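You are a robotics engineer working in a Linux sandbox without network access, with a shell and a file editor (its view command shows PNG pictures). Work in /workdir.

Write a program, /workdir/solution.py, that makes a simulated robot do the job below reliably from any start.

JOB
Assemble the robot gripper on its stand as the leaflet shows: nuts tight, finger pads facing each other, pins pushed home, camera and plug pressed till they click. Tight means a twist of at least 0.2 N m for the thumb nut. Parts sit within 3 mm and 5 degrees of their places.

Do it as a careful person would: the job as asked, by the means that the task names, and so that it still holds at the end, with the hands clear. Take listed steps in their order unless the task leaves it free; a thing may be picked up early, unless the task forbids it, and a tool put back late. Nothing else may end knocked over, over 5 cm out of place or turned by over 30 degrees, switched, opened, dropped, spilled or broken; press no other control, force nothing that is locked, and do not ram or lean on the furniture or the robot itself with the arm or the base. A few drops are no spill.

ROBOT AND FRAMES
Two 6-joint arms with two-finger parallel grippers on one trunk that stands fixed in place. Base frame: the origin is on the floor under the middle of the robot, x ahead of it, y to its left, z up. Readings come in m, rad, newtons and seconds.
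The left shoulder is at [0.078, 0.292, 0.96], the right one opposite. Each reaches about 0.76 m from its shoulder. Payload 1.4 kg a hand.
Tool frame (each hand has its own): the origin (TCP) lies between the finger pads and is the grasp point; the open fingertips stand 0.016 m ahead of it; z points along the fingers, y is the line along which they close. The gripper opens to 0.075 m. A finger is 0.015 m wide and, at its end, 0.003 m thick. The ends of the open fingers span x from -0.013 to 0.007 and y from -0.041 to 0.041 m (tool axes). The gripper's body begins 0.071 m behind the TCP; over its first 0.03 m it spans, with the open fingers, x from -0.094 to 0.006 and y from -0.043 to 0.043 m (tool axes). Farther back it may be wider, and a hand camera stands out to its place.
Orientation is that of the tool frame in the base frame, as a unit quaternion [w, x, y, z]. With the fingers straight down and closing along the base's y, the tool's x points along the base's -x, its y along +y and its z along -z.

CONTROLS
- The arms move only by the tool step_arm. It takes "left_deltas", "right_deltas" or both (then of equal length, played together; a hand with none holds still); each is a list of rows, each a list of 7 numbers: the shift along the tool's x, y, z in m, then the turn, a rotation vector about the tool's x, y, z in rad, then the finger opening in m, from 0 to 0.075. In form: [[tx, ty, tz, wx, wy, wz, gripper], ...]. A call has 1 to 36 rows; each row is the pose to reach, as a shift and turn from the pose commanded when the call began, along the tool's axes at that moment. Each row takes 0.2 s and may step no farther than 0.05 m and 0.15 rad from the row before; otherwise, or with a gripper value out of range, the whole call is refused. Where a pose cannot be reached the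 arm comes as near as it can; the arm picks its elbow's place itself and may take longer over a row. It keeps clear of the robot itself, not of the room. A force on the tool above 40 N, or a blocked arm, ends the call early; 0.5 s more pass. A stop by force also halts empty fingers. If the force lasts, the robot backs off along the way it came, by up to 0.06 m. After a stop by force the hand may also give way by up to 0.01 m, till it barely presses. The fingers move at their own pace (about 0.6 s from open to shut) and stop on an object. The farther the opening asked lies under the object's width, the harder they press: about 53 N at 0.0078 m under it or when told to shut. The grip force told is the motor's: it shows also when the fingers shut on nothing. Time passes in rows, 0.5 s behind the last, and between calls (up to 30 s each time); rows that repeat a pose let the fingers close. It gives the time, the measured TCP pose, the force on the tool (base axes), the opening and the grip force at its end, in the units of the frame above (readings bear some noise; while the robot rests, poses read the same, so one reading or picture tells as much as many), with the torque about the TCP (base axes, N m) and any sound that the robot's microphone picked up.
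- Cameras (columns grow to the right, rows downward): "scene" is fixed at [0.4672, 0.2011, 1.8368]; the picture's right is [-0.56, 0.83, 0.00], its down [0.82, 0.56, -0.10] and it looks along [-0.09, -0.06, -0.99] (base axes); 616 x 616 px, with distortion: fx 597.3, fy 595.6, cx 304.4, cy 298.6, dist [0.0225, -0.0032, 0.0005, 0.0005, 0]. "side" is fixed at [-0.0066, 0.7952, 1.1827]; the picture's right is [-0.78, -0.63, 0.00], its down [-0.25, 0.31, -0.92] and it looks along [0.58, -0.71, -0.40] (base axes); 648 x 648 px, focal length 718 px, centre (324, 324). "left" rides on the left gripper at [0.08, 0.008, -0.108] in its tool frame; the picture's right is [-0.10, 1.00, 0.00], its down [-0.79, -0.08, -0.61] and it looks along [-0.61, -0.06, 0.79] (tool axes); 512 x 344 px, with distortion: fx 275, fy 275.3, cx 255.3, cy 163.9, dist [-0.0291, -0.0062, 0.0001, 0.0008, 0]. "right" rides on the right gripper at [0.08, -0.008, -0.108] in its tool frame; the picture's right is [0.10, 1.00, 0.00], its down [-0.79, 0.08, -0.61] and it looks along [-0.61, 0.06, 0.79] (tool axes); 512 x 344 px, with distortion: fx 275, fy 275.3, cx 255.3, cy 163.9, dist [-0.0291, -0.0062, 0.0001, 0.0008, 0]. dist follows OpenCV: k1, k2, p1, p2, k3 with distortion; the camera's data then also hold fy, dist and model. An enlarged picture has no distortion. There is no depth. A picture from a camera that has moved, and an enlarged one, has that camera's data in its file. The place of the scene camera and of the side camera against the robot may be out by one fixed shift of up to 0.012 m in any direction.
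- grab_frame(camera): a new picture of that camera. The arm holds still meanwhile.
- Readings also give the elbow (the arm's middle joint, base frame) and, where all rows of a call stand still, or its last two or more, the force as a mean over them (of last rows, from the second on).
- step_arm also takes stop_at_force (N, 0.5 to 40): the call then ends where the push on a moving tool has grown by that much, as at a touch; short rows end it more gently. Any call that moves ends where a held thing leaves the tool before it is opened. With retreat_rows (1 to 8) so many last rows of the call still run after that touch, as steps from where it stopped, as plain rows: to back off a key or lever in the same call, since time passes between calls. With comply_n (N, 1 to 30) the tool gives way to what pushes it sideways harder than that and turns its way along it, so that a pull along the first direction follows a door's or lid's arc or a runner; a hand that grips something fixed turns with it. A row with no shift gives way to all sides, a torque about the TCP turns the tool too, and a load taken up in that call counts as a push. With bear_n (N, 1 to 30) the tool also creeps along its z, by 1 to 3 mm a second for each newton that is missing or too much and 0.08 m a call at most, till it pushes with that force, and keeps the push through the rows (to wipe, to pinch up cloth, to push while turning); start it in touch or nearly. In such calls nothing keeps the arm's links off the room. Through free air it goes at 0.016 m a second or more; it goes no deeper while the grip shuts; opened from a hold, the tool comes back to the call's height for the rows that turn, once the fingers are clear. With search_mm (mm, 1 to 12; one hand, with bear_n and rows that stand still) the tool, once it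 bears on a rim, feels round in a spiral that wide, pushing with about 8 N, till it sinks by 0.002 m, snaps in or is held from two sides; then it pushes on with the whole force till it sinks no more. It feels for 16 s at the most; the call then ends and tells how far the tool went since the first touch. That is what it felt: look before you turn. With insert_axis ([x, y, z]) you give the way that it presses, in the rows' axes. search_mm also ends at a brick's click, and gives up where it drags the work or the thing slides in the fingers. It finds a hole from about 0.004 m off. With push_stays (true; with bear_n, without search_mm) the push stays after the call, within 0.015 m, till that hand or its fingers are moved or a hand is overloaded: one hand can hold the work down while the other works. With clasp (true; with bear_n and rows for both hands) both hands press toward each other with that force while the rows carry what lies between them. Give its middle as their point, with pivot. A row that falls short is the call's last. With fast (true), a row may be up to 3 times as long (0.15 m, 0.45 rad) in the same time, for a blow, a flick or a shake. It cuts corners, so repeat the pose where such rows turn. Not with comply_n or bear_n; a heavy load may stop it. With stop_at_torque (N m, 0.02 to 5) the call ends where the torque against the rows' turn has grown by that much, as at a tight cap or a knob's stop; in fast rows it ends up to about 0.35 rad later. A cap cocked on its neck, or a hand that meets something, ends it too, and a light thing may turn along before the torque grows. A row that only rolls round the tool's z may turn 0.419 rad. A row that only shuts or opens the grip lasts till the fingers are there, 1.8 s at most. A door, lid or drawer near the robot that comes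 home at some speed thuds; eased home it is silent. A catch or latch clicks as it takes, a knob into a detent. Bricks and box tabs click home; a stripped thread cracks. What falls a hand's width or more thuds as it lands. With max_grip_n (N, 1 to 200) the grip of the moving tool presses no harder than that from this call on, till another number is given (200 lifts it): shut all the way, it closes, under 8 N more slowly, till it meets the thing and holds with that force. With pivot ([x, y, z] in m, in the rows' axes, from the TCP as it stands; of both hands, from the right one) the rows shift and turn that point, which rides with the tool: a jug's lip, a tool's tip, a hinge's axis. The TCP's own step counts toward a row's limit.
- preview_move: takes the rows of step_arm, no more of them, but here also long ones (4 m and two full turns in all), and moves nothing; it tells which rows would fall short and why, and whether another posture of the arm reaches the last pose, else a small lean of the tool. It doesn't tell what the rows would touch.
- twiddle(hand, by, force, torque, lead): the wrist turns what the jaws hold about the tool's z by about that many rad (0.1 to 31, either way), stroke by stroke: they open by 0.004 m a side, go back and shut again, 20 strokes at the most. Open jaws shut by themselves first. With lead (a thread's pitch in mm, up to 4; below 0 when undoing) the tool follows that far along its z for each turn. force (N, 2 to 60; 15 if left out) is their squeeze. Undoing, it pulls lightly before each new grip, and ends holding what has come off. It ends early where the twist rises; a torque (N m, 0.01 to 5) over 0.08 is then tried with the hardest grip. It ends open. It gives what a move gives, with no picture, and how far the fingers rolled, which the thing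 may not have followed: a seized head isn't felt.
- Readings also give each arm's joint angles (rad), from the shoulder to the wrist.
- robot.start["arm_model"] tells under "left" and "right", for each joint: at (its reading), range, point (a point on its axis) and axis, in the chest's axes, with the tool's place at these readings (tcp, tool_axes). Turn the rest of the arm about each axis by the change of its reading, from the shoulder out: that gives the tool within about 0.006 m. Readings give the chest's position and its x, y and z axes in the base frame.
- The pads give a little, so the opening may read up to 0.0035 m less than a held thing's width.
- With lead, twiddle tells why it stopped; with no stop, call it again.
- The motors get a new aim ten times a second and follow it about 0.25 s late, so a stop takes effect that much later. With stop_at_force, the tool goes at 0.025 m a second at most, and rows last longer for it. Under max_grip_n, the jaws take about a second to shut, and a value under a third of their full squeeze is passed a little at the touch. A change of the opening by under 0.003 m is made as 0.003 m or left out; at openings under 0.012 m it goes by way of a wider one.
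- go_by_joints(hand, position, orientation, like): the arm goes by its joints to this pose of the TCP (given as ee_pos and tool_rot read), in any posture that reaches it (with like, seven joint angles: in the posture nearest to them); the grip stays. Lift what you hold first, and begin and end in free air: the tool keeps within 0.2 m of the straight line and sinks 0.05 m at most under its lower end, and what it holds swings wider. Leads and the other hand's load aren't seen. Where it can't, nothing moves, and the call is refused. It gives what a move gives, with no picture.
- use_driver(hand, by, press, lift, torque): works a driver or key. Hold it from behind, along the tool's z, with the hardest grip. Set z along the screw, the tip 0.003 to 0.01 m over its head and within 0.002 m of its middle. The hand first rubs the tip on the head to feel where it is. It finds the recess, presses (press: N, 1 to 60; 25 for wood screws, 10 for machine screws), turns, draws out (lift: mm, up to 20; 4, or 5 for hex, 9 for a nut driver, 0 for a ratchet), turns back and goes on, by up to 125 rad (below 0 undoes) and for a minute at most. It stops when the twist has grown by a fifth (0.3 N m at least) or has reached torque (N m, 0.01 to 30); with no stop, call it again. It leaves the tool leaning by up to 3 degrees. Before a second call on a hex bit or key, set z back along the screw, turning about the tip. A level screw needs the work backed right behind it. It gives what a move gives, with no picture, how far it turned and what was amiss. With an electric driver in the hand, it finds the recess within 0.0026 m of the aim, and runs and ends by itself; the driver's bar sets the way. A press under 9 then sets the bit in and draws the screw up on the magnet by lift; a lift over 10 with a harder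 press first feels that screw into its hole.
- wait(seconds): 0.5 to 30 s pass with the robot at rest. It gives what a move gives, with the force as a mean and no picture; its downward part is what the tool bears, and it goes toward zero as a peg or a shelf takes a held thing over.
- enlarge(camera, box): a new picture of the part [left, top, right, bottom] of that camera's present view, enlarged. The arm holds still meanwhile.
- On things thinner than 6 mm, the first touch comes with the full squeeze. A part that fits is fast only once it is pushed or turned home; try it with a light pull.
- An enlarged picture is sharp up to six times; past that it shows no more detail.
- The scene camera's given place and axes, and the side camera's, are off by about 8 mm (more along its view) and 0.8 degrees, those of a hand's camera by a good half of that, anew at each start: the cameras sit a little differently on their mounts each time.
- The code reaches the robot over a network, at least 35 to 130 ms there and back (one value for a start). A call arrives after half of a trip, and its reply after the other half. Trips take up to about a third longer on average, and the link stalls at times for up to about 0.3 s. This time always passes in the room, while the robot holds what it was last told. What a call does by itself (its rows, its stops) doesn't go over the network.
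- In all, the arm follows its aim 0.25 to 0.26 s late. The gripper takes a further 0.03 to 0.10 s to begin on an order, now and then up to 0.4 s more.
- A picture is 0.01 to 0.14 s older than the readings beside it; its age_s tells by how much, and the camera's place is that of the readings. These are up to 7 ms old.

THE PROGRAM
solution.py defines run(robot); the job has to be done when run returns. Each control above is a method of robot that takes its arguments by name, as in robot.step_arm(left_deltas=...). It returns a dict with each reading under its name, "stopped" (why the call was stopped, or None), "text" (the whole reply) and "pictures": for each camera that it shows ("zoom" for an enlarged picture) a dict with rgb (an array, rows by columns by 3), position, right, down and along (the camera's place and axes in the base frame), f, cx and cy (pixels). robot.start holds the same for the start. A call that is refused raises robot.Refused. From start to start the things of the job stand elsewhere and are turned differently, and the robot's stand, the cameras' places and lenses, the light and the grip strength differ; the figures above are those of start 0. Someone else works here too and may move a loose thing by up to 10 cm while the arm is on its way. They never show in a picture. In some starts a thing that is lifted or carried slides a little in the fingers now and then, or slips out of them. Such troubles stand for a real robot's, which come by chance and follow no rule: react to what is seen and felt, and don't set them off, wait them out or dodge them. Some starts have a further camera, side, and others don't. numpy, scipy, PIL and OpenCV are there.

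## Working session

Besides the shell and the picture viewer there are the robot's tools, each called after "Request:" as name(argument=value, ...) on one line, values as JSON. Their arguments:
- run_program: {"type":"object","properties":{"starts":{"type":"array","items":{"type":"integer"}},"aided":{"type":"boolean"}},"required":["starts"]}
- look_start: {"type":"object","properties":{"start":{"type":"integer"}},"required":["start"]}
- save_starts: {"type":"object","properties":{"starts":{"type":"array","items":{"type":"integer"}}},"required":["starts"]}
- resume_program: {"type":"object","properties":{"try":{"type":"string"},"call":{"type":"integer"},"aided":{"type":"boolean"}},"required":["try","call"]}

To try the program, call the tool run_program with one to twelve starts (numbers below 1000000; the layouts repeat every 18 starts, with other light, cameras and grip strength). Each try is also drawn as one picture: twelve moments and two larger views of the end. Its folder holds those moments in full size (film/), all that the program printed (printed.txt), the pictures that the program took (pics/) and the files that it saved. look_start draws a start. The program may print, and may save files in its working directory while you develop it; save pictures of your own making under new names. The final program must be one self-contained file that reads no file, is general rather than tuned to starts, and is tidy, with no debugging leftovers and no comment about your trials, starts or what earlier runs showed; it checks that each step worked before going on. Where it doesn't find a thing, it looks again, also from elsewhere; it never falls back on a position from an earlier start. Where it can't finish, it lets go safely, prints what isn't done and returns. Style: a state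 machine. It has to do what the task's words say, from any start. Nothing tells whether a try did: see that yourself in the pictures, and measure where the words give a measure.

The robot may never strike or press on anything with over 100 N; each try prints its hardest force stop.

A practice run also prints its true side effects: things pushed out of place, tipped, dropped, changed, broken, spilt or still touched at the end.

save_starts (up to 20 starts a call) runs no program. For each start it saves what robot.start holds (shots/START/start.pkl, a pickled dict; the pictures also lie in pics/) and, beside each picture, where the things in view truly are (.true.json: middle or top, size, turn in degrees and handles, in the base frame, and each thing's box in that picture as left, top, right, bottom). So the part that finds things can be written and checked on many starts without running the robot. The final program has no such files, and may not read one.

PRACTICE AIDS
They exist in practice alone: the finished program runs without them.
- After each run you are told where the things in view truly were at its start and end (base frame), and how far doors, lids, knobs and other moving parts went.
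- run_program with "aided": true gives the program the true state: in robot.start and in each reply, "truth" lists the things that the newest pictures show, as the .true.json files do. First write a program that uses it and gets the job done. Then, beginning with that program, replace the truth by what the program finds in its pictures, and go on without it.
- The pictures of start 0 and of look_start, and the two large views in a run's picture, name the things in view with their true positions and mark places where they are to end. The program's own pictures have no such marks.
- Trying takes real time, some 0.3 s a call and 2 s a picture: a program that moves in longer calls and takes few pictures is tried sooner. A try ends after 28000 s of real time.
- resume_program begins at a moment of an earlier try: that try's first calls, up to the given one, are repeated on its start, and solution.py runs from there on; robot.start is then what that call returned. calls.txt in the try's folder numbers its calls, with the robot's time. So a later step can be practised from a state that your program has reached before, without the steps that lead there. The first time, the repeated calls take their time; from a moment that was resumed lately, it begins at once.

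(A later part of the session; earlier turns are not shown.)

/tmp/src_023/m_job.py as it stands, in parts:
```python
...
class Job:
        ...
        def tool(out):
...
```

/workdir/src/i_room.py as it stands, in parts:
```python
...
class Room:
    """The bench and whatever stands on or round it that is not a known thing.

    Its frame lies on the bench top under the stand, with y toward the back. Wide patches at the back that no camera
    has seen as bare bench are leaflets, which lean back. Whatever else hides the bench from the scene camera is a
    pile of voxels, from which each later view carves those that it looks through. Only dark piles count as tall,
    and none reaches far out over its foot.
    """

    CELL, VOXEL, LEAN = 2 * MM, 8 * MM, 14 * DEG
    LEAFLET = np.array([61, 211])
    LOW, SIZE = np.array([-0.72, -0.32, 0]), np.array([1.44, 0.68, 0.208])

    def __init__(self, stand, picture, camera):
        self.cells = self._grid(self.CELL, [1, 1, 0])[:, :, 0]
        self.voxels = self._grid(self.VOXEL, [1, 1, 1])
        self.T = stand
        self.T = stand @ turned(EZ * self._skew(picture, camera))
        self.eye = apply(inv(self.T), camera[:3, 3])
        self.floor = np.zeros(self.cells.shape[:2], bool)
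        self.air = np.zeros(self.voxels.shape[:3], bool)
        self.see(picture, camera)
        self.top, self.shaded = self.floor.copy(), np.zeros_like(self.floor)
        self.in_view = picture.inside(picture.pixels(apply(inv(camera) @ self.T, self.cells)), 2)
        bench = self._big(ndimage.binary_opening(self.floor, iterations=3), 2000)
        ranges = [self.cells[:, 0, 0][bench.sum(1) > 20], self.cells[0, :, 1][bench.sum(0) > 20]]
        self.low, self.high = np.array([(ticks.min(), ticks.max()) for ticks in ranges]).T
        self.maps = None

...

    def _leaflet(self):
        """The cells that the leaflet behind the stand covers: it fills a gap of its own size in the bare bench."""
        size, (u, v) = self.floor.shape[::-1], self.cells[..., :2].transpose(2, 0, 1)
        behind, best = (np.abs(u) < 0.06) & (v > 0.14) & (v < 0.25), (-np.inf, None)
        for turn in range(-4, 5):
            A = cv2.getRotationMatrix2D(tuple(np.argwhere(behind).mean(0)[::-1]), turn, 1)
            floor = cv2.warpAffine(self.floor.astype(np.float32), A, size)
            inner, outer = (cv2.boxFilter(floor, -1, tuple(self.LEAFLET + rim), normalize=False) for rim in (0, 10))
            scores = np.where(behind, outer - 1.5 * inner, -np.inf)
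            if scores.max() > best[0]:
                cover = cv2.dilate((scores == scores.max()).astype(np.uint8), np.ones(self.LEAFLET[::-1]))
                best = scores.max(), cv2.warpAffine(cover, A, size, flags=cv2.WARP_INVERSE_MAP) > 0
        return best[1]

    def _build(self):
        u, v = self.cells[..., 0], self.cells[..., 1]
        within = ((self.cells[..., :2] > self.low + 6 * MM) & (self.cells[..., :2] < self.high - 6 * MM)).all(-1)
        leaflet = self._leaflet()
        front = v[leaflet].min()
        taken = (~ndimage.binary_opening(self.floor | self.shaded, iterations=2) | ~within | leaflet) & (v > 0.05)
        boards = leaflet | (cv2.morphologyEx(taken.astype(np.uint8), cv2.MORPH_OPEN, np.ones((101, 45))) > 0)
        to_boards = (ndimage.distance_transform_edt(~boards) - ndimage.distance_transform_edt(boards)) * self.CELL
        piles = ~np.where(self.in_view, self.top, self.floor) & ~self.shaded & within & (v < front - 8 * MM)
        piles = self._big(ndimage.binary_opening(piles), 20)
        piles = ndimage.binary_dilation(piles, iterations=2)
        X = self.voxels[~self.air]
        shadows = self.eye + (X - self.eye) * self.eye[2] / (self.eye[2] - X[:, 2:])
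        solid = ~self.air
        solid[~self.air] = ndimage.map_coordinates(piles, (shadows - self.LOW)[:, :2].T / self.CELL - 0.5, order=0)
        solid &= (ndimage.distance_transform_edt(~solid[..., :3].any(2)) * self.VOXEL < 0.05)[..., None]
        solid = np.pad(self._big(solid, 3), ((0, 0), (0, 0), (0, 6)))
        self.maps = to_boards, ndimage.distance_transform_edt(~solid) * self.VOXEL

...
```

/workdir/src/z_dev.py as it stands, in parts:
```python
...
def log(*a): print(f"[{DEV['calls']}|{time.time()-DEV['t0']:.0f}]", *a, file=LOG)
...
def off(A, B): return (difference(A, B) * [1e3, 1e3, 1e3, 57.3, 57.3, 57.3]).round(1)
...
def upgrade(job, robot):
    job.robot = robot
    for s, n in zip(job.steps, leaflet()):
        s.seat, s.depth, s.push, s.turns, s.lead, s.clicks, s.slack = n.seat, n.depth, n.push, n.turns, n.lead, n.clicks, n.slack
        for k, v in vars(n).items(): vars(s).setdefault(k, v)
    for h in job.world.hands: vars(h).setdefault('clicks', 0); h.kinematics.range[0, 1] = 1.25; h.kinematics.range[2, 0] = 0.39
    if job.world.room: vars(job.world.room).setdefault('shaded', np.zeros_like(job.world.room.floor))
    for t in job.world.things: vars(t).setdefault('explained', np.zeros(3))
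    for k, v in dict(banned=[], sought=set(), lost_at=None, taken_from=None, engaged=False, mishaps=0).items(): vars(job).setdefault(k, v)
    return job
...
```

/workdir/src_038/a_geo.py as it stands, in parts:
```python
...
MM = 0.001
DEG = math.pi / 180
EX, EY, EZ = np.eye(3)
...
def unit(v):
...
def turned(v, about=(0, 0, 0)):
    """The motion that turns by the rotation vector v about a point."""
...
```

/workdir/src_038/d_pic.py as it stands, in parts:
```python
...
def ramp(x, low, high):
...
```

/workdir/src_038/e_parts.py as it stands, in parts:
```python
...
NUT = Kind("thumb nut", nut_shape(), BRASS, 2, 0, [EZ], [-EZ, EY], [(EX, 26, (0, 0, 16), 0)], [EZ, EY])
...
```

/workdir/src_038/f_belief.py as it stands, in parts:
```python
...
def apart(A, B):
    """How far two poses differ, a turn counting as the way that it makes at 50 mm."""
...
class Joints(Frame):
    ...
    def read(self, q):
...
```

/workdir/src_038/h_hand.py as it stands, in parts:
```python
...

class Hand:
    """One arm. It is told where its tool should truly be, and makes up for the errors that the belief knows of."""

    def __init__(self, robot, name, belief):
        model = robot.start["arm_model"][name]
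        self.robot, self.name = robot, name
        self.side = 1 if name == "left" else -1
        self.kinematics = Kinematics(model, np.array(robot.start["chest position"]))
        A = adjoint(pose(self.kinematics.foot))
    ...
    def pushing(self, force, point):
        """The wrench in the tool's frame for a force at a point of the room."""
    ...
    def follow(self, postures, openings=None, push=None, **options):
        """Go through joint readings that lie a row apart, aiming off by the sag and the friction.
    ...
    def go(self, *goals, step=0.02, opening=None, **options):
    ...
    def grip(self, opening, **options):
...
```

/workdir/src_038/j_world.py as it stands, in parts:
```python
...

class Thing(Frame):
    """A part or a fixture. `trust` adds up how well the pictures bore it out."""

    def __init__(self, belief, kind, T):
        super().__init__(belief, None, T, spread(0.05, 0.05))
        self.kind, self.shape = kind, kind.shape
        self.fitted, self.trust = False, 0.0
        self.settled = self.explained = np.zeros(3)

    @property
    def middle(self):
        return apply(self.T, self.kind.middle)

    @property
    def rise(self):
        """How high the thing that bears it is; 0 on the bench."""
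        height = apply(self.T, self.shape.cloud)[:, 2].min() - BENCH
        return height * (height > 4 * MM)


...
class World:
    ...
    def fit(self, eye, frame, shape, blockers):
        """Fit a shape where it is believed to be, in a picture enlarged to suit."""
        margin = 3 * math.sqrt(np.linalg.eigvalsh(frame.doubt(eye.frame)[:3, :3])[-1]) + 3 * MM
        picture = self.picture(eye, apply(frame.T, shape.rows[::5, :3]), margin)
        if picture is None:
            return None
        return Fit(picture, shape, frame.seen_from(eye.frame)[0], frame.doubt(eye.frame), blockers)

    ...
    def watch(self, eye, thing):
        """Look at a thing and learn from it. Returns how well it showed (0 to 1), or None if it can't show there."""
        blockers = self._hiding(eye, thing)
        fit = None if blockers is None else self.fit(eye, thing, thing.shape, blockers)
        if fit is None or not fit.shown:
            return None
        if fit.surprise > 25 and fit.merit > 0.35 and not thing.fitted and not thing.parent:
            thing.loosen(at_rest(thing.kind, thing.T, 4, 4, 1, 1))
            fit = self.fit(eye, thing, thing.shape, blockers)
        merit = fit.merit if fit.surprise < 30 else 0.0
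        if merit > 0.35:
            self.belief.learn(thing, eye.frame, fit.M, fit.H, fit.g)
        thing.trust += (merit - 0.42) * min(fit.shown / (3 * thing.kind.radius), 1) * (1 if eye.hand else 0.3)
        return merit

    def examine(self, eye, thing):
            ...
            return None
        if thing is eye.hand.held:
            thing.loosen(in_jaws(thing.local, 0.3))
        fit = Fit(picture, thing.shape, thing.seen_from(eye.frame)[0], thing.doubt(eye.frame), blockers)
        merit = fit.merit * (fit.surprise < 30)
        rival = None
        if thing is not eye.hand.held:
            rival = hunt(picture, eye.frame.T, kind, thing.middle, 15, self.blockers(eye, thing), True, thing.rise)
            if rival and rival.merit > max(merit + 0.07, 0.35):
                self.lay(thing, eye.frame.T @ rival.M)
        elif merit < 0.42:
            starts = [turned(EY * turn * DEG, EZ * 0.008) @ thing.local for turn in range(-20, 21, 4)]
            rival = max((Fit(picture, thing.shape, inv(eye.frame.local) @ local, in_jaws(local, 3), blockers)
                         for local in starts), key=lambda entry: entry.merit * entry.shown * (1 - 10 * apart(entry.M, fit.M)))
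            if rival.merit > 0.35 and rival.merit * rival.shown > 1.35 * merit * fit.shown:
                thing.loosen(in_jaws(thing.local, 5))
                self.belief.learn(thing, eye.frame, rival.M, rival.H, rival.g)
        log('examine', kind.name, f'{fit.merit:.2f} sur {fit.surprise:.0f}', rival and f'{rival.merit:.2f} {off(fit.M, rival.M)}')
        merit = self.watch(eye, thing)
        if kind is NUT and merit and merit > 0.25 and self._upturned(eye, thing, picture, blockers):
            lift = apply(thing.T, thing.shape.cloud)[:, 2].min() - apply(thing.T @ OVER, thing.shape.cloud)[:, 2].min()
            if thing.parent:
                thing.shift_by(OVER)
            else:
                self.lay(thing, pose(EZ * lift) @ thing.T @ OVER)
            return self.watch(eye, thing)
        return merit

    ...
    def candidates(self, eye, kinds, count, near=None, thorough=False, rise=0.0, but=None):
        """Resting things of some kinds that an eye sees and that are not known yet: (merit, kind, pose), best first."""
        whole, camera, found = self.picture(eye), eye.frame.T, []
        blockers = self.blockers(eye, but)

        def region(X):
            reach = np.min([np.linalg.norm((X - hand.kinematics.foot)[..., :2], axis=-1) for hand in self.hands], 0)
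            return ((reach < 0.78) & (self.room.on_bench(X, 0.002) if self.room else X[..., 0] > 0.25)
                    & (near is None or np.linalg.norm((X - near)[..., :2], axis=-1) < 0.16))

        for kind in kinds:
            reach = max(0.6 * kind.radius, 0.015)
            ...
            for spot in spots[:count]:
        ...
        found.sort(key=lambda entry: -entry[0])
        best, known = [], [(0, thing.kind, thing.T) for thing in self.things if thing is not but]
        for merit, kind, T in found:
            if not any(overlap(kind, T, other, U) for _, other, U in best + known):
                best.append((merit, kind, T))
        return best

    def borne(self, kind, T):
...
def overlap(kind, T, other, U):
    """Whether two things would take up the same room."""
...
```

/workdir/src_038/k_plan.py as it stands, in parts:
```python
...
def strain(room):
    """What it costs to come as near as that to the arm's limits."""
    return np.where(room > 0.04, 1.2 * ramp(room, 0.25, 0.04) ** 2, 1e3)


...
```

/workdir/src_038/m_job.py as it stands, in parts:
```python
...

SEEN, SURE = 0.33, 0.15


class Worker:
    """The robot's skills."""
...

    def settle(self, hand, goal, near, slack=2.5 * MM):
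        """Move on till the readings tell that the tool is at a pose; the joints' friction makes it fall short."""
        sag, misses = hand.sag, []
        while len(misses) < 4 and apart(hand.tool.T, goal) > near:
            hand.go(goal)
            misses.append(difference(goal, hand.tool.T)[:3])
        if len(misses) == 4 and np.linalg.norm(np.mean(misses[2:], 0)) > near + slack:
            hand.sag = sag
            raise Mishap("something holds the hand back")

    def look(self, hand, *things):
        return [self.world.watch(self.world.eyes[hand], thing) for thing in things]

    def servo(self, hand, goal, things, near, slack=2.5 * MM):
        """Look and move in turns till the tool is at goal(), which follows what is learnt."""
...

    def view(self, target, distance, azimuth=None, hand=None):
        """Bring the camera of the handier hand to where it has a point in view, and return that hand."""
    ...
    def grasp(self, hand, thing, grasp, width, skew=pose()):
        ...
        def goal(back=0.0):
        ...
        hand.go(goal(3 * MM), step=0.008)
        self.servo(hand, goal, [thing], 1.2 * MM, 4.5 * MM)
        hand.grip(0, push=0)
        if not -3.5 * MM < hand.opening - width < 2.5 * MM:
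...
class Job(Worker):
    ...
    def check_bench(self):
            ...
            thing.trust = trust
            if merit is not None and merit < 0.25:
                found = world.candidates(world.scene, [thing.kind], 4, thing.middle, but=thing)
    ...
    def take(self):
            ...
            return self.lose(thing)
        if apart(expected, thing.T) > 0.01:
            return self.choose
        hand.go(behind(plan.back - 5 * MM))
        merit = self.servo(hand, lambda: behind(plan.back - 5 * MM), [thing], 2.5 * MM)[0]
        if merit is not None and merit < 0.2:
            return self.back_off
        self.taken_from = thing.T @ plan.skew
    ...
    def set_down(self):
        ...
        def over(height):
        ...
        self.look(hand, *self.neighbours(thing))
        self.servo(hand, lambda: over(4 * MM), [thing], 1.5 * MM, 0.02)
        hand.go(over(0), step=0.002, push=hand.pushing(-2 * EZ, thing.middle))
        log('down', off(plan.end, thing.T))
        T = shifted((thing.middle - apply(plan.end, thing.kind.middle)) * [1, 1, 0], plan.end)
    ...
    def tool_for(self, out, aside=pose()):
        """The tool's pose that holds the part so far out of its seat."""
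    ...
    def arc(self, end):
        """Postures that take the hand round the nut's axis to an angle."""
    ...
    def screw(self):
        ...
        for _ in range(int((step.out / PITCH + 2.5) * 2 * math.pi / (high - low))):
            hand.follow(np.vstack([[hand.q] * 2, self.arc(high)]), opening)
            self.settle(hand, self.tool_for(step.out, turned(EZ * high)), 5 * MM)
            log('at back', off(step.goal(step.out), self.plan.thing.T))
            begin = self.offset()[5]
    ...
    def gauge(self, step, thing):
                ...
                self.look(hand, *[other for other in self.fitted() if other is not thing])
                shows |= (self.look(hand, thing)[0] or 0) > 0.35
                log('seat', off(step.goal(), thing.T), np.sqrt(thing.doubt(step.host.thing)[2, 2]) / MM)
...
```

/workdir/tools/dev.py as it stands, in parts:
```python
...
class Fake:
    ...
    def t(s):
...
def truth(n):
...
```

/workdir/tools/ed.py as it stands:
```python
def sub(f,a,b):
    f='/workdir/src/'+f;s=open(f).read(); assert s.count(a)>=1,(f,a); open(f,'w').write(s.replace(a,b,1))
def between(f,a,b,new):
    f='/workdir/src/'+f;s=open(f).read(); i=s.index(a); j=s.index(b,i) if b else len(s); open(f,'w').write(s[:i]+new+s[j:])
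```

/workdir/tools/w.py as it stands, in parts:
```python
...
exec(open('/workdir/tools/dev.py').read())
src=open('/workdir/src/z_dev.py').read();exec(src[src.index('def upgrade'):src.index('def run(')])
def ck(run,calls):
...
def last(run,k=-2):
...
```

View /workdir/v/a.png

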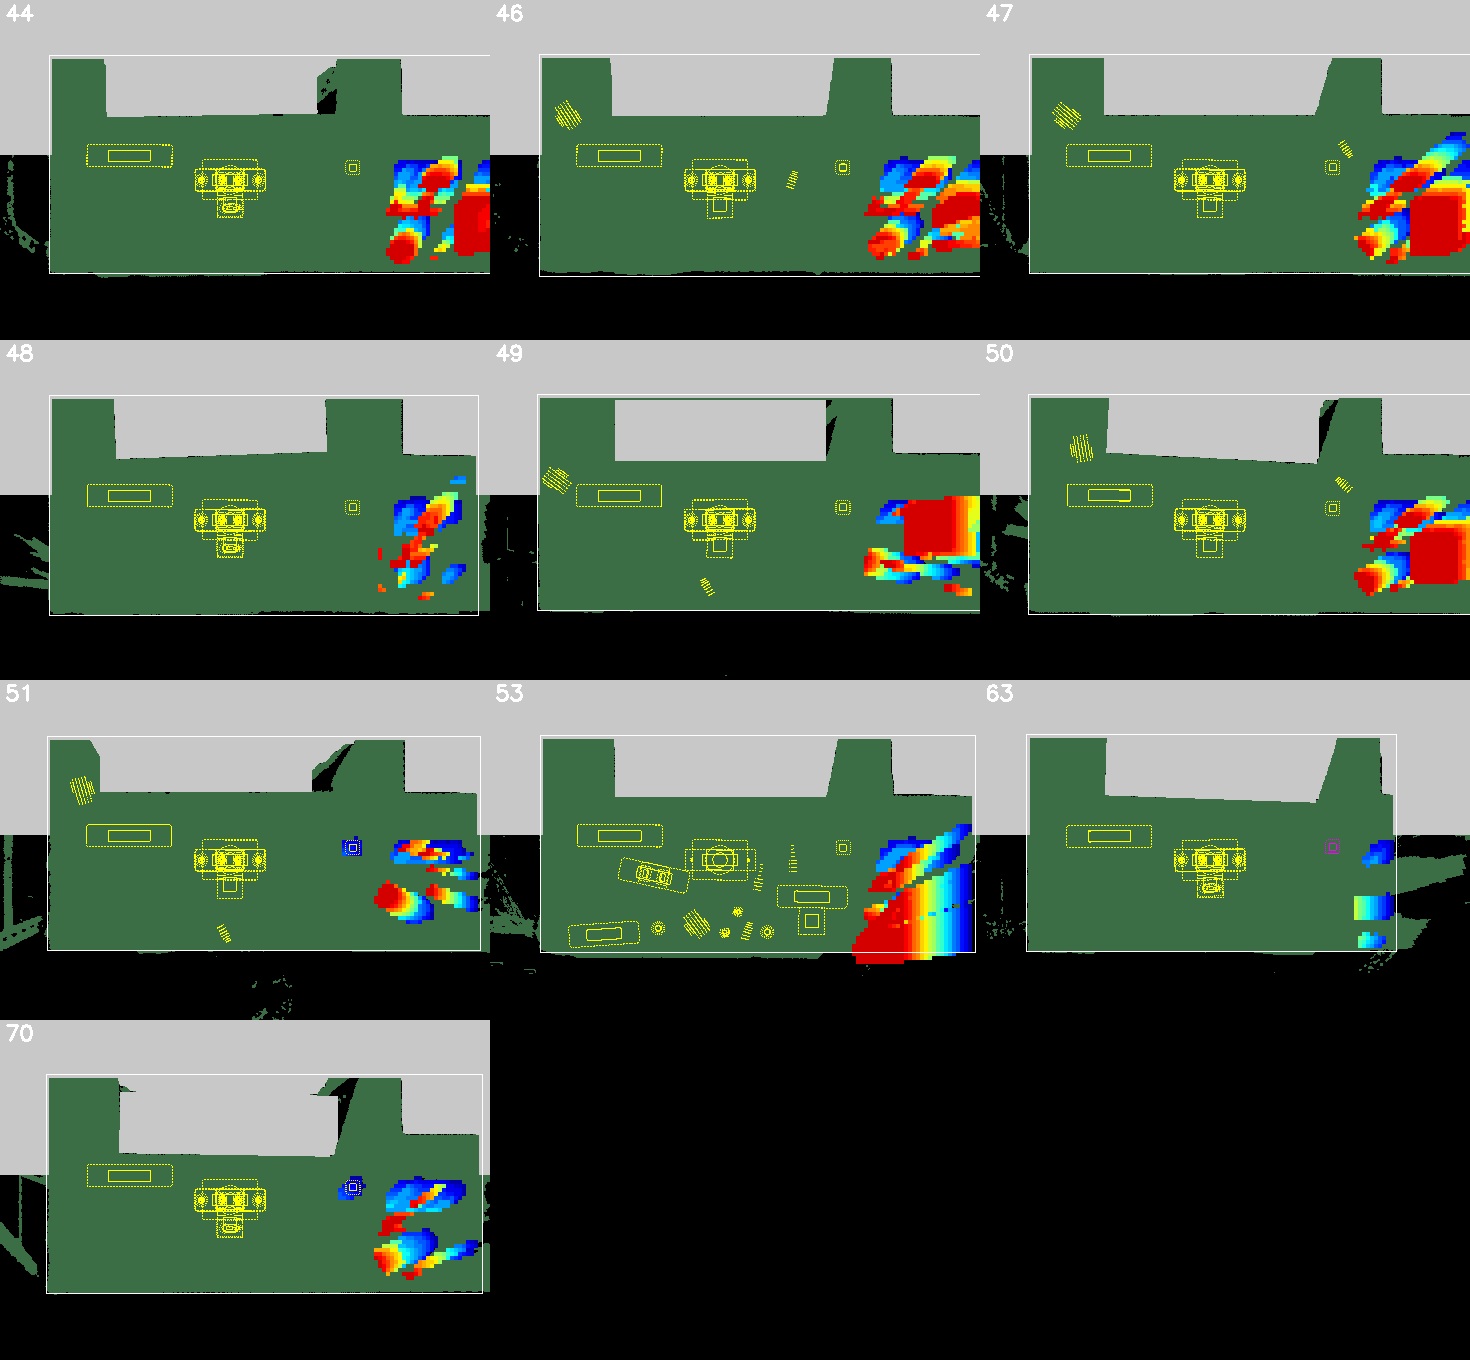

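```bash
cd /workdir && export OMP_NUM_THREADS=1 && cat > /tmp/lf.py <<'E'
exec(open('/workdir/tools/w.py').read())
for run in ['38_%d'%s for s in (44,46,47,48,49,50,51,53,63,70)]+['36_%d'%s for s in (38,40,42,43,45,52)]:
    job,w=last(run,0);r=w.room;s=int(run[3:])
    T=truth(s);st=[t for t in T if 'stand' in t['name']][0];L=[t for t in T if 'leaflet' in t['name'] or 'sheet' in t['name']]
    if s==44: print([(t['name'],t['centre'],t.get('size'),t.get('turn')) for t in L])
    R=r.T[:3,:3];out=[((np.array(t['centre'])-st['centre'])@R)[:2]*1e3 for t in L]
    a=r.cells[r._leaflet()].mean(0)[:2]*1e3
    fl=r.floor;r.floor=r.top;b=r.cells[r._leaflet()].mean(0)[:2]*1e3
    print(run,[o.round() for o in out],'all',a.round(),'top',b.round())
E
python3 /tmp/lf.py
```

```text
Traceback (most recent call last):
  File "/tmp/lf.py", line 4, in <module>
    T=truth(s);st=[t for t in T if 'stand' in t['name']][0];L=[t for t in T if 'leaflet' in t['name'] or 'sheet' in t['name']]
                  ~~~~~~~~~~~~~~~~~~~~~~~~~~~~~~~~~~~~~~^^^
IndexError: list index out of range
```

```bash
cd /workdir && export OMP_NUM_THREADS=1 && python3 - <<'E'
exec(open('/workdir/tools/w.py').read())
print([(t['name'],t['centre'],t.get('size')) for t in truth(8)])
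E
ls runs/038_start44 | grep -v ck_
```

```text
[('spacer plate', [0.362, 0.294, 0.726], [0.14, 0.044, 0.012]), ('camera bracket', [0.383, -0.097, 0.725], [0.14, 0.098, 0.01]), ('gripper body', [0.634, 0.39, 0.753], [0.14, 0.044, 0.066]), ('padded finger', [0.461, 0.309, 0.754], [0.017, 0.018, 0.068]), ('lock pin', [0.561, -0.031, 0.727], [0.015, 0.015, 0.052]), ('padded finger', [0.559, 0.081, 0.754], [0.017, 0.018, 0.068]), ('lock pin', [0.49, -0.049, 0.727], [0.015, 0.015, 0.052]), ('thumb nut', [0.381, 0.024, 0.733], [0.026, 0.026, 0.026]), ('thumb nut', [0.454, 0.227, 0.733], [0.026, 0.026, 0.026]), ('wrist camera', [0.558, 0.165, 0.736], [0.052, 0.032, 0.04]), ('link plug', [0.54, -0.187, 0.727], [0.015, 0.015, 0.033]), ('stem', [0.38, -0.335, 0.744], [0.026, 0.026, 0.048]), ('pop shield', [0.5, -0.309, 0.812], [0.06, 0.01, 0.176]), ('shock cradle', [0.39, -0.255, 0.74], [0.054, 0.054, 0.041]), ('cast foot', [0.458, -0.44, 0.735], [0.104, 0.127, 0.03]), ('microphone body', [0.385, -0.645, 0.755], [0.042, 0.042, 0.071])]
calls.txt
film
film.png
log.txt
moves.pkl
ov
pics
printed.txt
solution.py
```

```bash
cd /workdir && export OMP_NUM_THREADS=1 && cat > /tmp/lf.py <<'E'
exec(open('/workdir/tools/w.py').read())
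ims=[]
for run in ['38_%d'%s for s in (44,46,47,48,49,50,51,53,63,70)]+['36_%d'%s for s in (38,40,42,43,45,52)]:
    job,w=last(run,0);r=w.room;s=int(run[3:])
    A=r._leaflet();a=r.cells[A].mean(0)[:2]*1e3
    fl=r.floor;r.floor=r.top;B=r._leaflet();b=r.cells[B].mean(0)[:2]*1e3
    print(run,'all',a.round(),'top',b.round())
    im=np.zeros(fl.shape+(3,),np.uint8);im[fl]=(60,60,160);im[r.top]=(60,110,70)
    im[A&~ndimage.binary_erosion(A)]=(255,0,0);im[B&~ndimage.binary_erosion(B)]=(255,255,0)
    im=np.ascontiguousarray(im.transpose(1,0,2)[::-1])[40:140,190:560].copy();cv2.putText(im,run,(5,95),0,0.5,(255,255,255),1);ims.append(im)
cv2.imwrite('v/a.png',np.vstack([np.hstack(ims[k:k+4]) for k in range(0,16,4)])[...,::-1])
E
python3 /tmp/lf.py
```

```text
38_44 all [-37. 189.] top [  3. 187.]
38_46 all [ 13. 189.] top [ 13. 187.]
38_47 all [ -3. 191.] top [ -3. 187.]
38_48 all [-31. 188.] top [-33. 186.]
38_49 all [  1. 179.] top [  1. 177.]
38_50 all [-20. 186.] top [-14. 180.]
38_51 all [-48. 197.] top [ 13. 189.]
38_53 all [-13. 187.] top [-13. 187.]
38_63 all [  3. 183.] top [  3. 181.]
38_70 all [-10. 151.] top [ -9. 149.]
36_38 all [ 59. 179.] top [ 59. 176.]
36_40 all [ 19. 193.] top [ 34. 191.]
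36_42 all [-49. 195.] top [-49. 187.]
36_43 all [ -1. 189.] top [ -1. 185.]
36_45 all [  5. 187.] top [ 25. 182.]
36_52 all [ -5. 151.] top [ -5. 149.]
```

View /workdir/v/a.png

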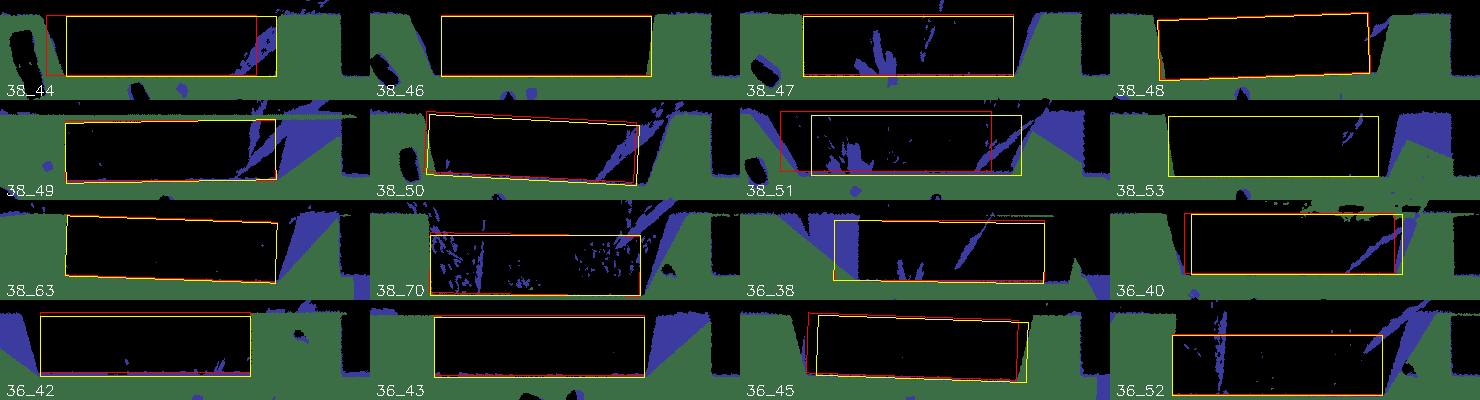

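```bash
cd /workdir && cat > /tmp/e2.py <<'E'
exec(open('/workdir/tools/ed.py').read())
between('i_room.py','    def _leaflet(self):','    def _build(self):','''    def _leaflet(self):
        """The cells that the leaflet behind the stand covers: its foot fills a gap of its width in the bare bench."""
        size, (u, v) = self.floor.shape[::-1], self.cells[..., :2].transpose(2, 0, 1)
        behind, best = (np.abs(u) < 0.16) & (v > 0.06) & (v < 0.2), (-np.inf, None)
        for turn in range(-4, 5):
            A = cv2.getRotationMatrix2D(tuple(np.argwhere(behind).mean(0)[::-1]), turn, 1)
            floor, top = (cv2.warpAffine(mask.astype(np.float32), A, size) for mask in (self.floor, self.top))
            scores = (cv2.boxFilter(floor, -1, (25, self.LEAFLET + 10), normalize=False)
                      - cv2.boxFilter(1.3 * floor + top, -1, (15, self.LEAFLET), normalize=False))
            scores[~behind] = -np.inf
            if scores.max() > best[0]:
                a, b = np.unravel_index(scores.argmax(), scores.shape)
                cover = np.zeros_like(floor)
                cover[a - self.LEAFLET // 2:a + self.LEAFLET // 2 + 1, b - 7:] = 1
                best = scores.max(), cv2.warpAffine(cover, A, size, flags=cv2.WARP_INVERSE_MAP) > 0.5
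        return best[1]

''')
sub('i_room.py','''    LEAFLET = np.array([61, 211])
''','')
sub('i_room.py','CELL, VOXEL, LEAN = 2 * MM, 8 * MM, 14 * DEG','CELL, VOXEL, LEAN, LEAFLET = 2 * MM, 8 * MM, 14 * DEG, 211')
E
python3 /tmp/e2.py; export OMP_NUM_THREADS=1; python3 /tmp/lf.py
```

```text
38_44 all [ -1. 244.] top [ -1. 243.]
38_46 all [  3. 244.] top [  3. 243.]
38_47 all [  1. 244.] top [  1. 243.]
38_48 all [-22. 243.] top [-22. 242.]
38_49 all [  1. 240.] top [  1. 238.]
38_50 all [ 12. 239.] top [ 10. 238.]
38_51 all [ -5. 248.] top [ -3. 244.]
38_53 all [  1. 243.] top [ -3. 243.]
38_63 all [  8. 240.] top [  6. 239.]
38_70 all [ -5. 225.] top [ -5. 224.]
36_38 all [109. 239.] top [111. 236.]
36_40 all [ 19. 246.] top [ 11. 245.]
36_42 all [-49. 247.] top [-49. 244.]
36_43 all [  1. 243.] top [  1. 242.]
36_45 all [  8. 241.] top [  8. 240.]
36_52 all [ -5. 225.] top [ -5. 224.]
```

View /workdir/v/a.png

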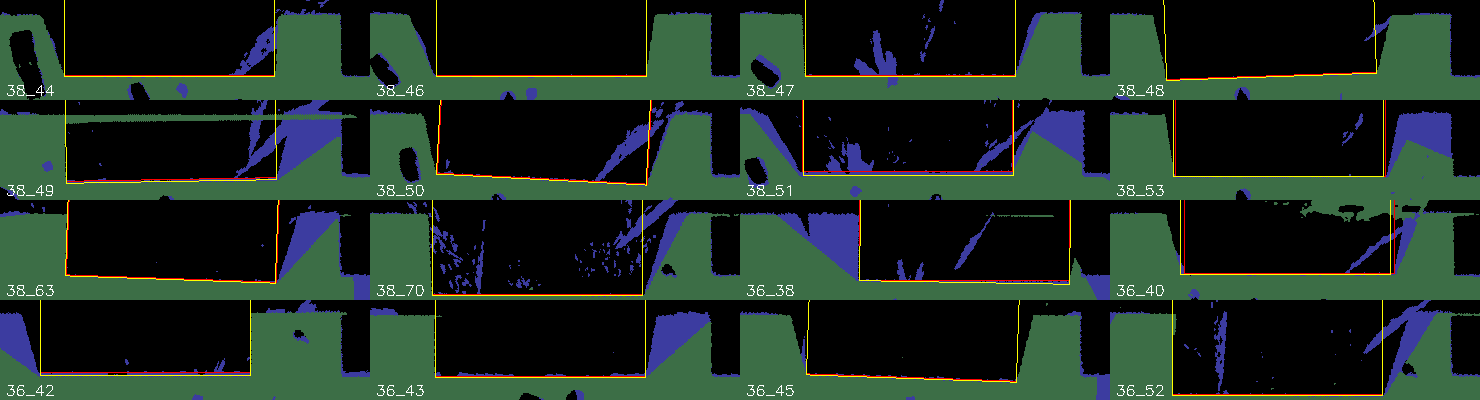

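```bash
cd /workdir && cat > /tmp/e3.py <<'E'
exec(open('/workdir/tools/ed.py').read())
between('i_room.py','    def _leaflet(self):','        to_boards = (','''    def _leaflet(self):
        """The cells that the leaflet behind the stand covers: its foot fills a gap of its width in the bare bench."""
        size, (u, v) = self.top.shape[::-1], self.cells[..., :2].transpose(2, 0, 1)
        behind, half, best = (np.abs(u) < 0.16) & (v > 0.06) & (v < 0.2), round(self.LEAFLET / 2 / self.CELL), (-np.inf,)
        for turn in range(-4, 5):
            A = cv2.getRotationMatrix2D(tuple(np.argwhere(behind).mean(0)[::-1]), turn, 1)
            top = cv2.warpAffine(self.top.astype(np.float32), A, size)
            foot, around = (cv2.boxFilter(top, -1, (15 + rim, 2 * half + 1 + rim), normalize=False) for rim in (0, 10))
            scores = np.where(behind, around - 2.3 * foot, -np.inf)
            if scores.max() > best[0]:
                best = scores.max(), A, np.unravel_index(scores.argmax(), scores.shape)
        (_, A, (a, b)), cover = best, np.zeros(self.top.shape, np.uint8)
        cover[a - half:a + half + 1, b - 7:] = 1
        return cv2.warpAffine(cover, A, size, flags=cv2.WARP_INVERSE_MAP) > 0

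    def _build(self):
        v = self.cells[..., 1]
        within = ((self.cells[..., :2] > self.low + 6 * MM) & (self.cells[..., :2] < self.high - 6 * MM)).all(-1)
        taken = (~ndimage.binary_opening(self.floor, iterations=2) | ~within) & (v > 0.05) & ~self.leaflet
        boards = self.leaflet | (cv2.morphologyEx(taken.astype(np.uint8), cv2.MORPH_OPEN, np.ones((101, 45))) > 0)
''')
sub('i_room.py','within & (v < front - 8 * MM)','within & (v < v[self.leaflet].min() - 8 * MM)')
sub('i_room.py','14 * DEG, 211','14 * DEG, 0.42')
sub('i_room.py','''        self.in_view =''','''        self.leaflet = self._leaflet()
        self.in_view =''')
sub('i_room.py','''Its frame lies on the bench top under the stand, with y toward the back. Wide patches at the back that no camera
    has seen as bare bench are leaflets, which lean back.''','''Its frame lies on the bench top under the stand, with y toward the back. The leaflet leans back, and so do wide
    patches beside it that no camera has seen as bare bench.''')
sub('z_dev.py','''    if job.world.room: vars(job.world.room).setdefault('shaded', np.zeros_like(job.world.room.floor))
''','''    if job.world.room and not hasattr(job.world.room, 'leaflet'): job.world.room.shaded = np.zeros_like(job.world.room.floor); job.world.room.leaflet = job.world.room._leaflet()
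''')
# merits: nan for "can't show"
sub('j_world.py','''Returns how well it showed (0 to 1), or None if it can't show there."""''','''Returns how well it showed (0 to 1), or nan if it can't show there."""''')
sub('j_world.py','''        if fit is None or not fit.shown:
            return None''','''        if fit is None or not fit.shown:
            return math.nan''')
sub('j_world.py','''        if picture is None:
            return None
        if thing is eye''','''        if picture is None:
            return math.nan
        if thing is eye''')
sub('j_world.py','if kind is NUT and merit and merit > 0.25','if kind is NUT and merit > 0.25')
sub('j_world.py','''            if rival and rival.merit > max(merit + 0.07, 0.35):
''','''            if rival and rival.merit > max(merit + 0.07, 0.35) and self.vacant(kind, eye.frame.T @ rival.M, thing):
''')
sub('j_world.py','''        best, known = [], [(0, thing.kind, thing.T) for thing in self.things if thing is not but]
        for merit, kind, T in found:
            if not any(overlap(kind, T, other, U) for _, other, U in best + known):
                best.append((merit, kind, T))
        return best
''','''        best = []
        for merit, kind, T in found:
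            if self.vacant(kind, T, but, -np.inf) and not any(overlap(kind, T, other, U) for _, other, U in best):
                best.append((merit, kind, T))
        return best

    def vacant(self, kind, T, but, trust=SURE):
        """Whether a thing would take up no room of another that is trusted so far."""
        return not any(overlap(kind, T, other.kind, other.T) for other in self.things if other is not but and other.trust > trust)
''')
sub('j_world.py','''class Thing(Frame):''','''SEEN, SURE = 0.33, 0.15


class Thing(Frame):''')
sub('m_job.py','''SEEN, SURE = 0.33, 0.15


''','')
s=open('/workdir/src/m_job.py').read().replace('merit is not None and merit <','merit <').replace('(self.look(hand, thing)[0] or 0) > 0.35','self.look(hand, thing)[0] > 0.35')
open('/workdir/src/m_job.py','w').write(s)
# settle, servo
sub('h_hand.py','''class Hand:''','''class HeldBack(Mishap):
    """The hand has come up against something."""


class Hand:''')
between('m_job.py','    def settle(','    def look(self','''    def settle(self, hand, goal, near, slack=2.5 * MM):
        """Move on till the readings tell that the tool is at a pose; the joints' friction makes it fall short."""
        sag, misses = hand.sag, []
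        while len(misses) < 4 and apart(hand.tool.T, goal) > near:
            hand.go(goal)
            misses.append(goal[:3, 3] - hand.tool.T[:3, 3])
            stuck = len(misses) == 4 and np.linalg.norm(np.mean(misses[2:], 0)) > near + slack
            if stuck or np.linalg.norm(hand.force) > 15 and -unit(misses[-1]) @ hand.force > 8:
                hand.sag = sag
                hand.grip(hand.asked, push=0)
                raise HeldBack("something holds the hand back")

''')
between('m_job.py','    def servo(','    def view(','''    def servo(self, hand, goal, things, near, slack=2.5 * MM, least=0.0):
        """Look and move in turns till the tool is at goal(), which follows what is learnt.

        Tells whether the first of the things kept showing at least so well.
        """
        for _ in range(3):
            if self.look(hand, *things)[0] < least:
                return False
            log('servo', off(hand.tool.T, goal()))
            if apart(hand.tool.T, goal()) < near:
                break
            self.settle(hand, goal(), near, slack)
        return True

''')
sub('m_job.py','''        self.servo(hand, goal, [thing], 1.2 * MM, 4.5 * MM)
''','''        with contextlib.suppress(HeldBack):
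            self.servo(hand, goal, [thing], 1.2 * MM, 4.5 * MM)
''')
sub('m_job.py','''        merit = self.servo(hand, lambda: behind(plan.back - 5 * MM), [thing], 2.5 * MM)[0]
        if merit < 0.2:
''','''        if not self.servo(hand, lambda: behind(plan.back - 5 * MM), [thing], 2.5 * MM, least=0.2):
''')
sub('m_job.py','''        self.servo(hand, lambda: over(4 * MM), [thing], 1.5 * MM, 0.02)
        hand.go(over(0), step=0.002, push=hand.pushing(-2 * EZ, thing.middle))
''','''        with contextlib.suppress(HeldBack):
            self.servo(hand, lambda: over(4 * MM), [thing], 1.5 * MM, 0.02)
            hand.go(over(0), step=0.002, push=hand.pushing(-2 * EZ, thing.middle))
''')
sub('m_job.py','''            hand.follow(np.vstack([[hand.q] * 2, self.arc(high)]), opening)
            self.settle(hand, self.tool_for(step.out, turned(EZ * high)), 5 * MM)
''','''            back = self.arc(high)
            hand.follow(np.vstack([[hand.q] * 2, back, back[[-1, -1]]]), opening)
            with contextlib.suppress(HeldBack):
                self.settle(hand, self.tool_for(step.out, turned(EZ * high)), 5 * MM)
''')
sub('k_plan.py','1.2 * ramp(room, 0.25, 0.04) ** 2, 1e3)','1.2 * ramp(room, 0.25, 0.04) ** 2 + 4 * ramp(room, 0.1, 0.04) ** 2, 1e3)')
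sub('m_job.py','''        if apart(expected, thing.T) > 0.01:''','''        if apart(expected, thing.T) > 7 * MM:''')
E
python3 /tmp/e3.py; tools/build.sh; export OMP_NUM_THREADS=1; python3 /tmp/rp.py; python3 tools/st.py 38_47 38_70 38_63 38_49 38_53
```

```text
2844 solution.py
038_start47 SURVEY | 287 fing l10~ | 342 plat l2 p2 z1.3 | 406 brac l3 p1 z-0.2 | 470 body l0 p1 z0.5 | 538 nut l4 p1 s32 z-0.1 | 906 nut l10~ FIND946 | 959 nut r4 !the thumb nut has left the hand RECOVER FIND983 | 1010 nut r5 p1 s39 z0.0 | 1409 fing l0 p1 z-0.5 | 1466 fing l1 p1 z0.0 | 1529 pin l3 p1 z0.5 | 1605 pin l4 p32 WITHDRAW PUT_BACK | 1913 pin l8 p1 z0.9 FINISH2143 

038_start70 SURVEY FIND207 | 232 fing l6~ | 349 plat r3 p1 z0.5 | 404 brac r2 p1 z0.6 | 455 body l1 p1 z0.6 | 523 nut r3 p1 s32 z0.7 | 830 nut l3 p1 s39 z0.6 | 1198 fing r0 p1 z-0.6 | 1270 fing l1 p1 z-0.8 | 1336 pin r3 p1 z1.1 | 1414 pin r11~ | 1443 pin r3 p1 z1.0 | 1516 came r10~ | 1559 came l6~ | 1599 came l2 p1 "snap z0.1 | 1698 plug r18~ | 1773 plug r4 "pop p3 "snap, z-0.8 FINISH1944 

038_start63 SURVEY | 235 nut r22~ BACK_OFF | 312 nut r19~ | 371 fing r4~ | 445 plat l8~ | 501 plat r3 p1 z0.9 | 557 brac r2 !something holds the hand back RECOVER | 605 brac r6 p1 z0.3 | 663 body l1 p1 z0.9 | 731 nut r4 p1 s41 z0.5 | 1280 nut r12 p1 s64 z0.5 | 1748 fing r0 p1 z0.3 | 1810 fing r5 p1 z-0.1 | 1876 pin r2 p14 z0.3 | 2026 pin r4 p5 z0.3 | 2120 came l34~ | 2172 came r8~ | 2215 came r1 p1 "snap z0.3 | 2318 plug r11~ | 2348 plug r4 !stopped in row 2 (right hand): the force on the tool passed  RECOVER | 2373 plug r5 | 2382 plug r6 p1 "snap z-1.0 FINISH2454 

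038_start49 SURVEY FIND248 | 305 plug l9~ | 364 plat l2 p1 z1.9 | 433 brac l5 p1 z1.2 | 491 body l0 !the gripper body has shifted in the jaws RECOVER p1 z1.6 | 569 nut l2 p4 s38 z1.0 | 990 nut l15~ | 1042 nut r3 p1 s28 z0.7 | 1382 fing l0 p1 z0.1 | 1463 fing l6~ | 1504 fing l6~ | 1517 fing l5~ !the padded finger has left the hand RECOVER FIND1535 | 1567 fing l5~ | 1607 fing r1 BACK_OFF | 1636 fing l1 p1 z-0.5 | 1742 pin l3 p1 z0.7 | 1824 pin r10~ | 1866 pin l3 p1 z0.7 FINISH2096 

038_start53 SURVEY | 260 nut r17~ | 373 plug r10~ | 425 fing l5~ FINISH665 
```

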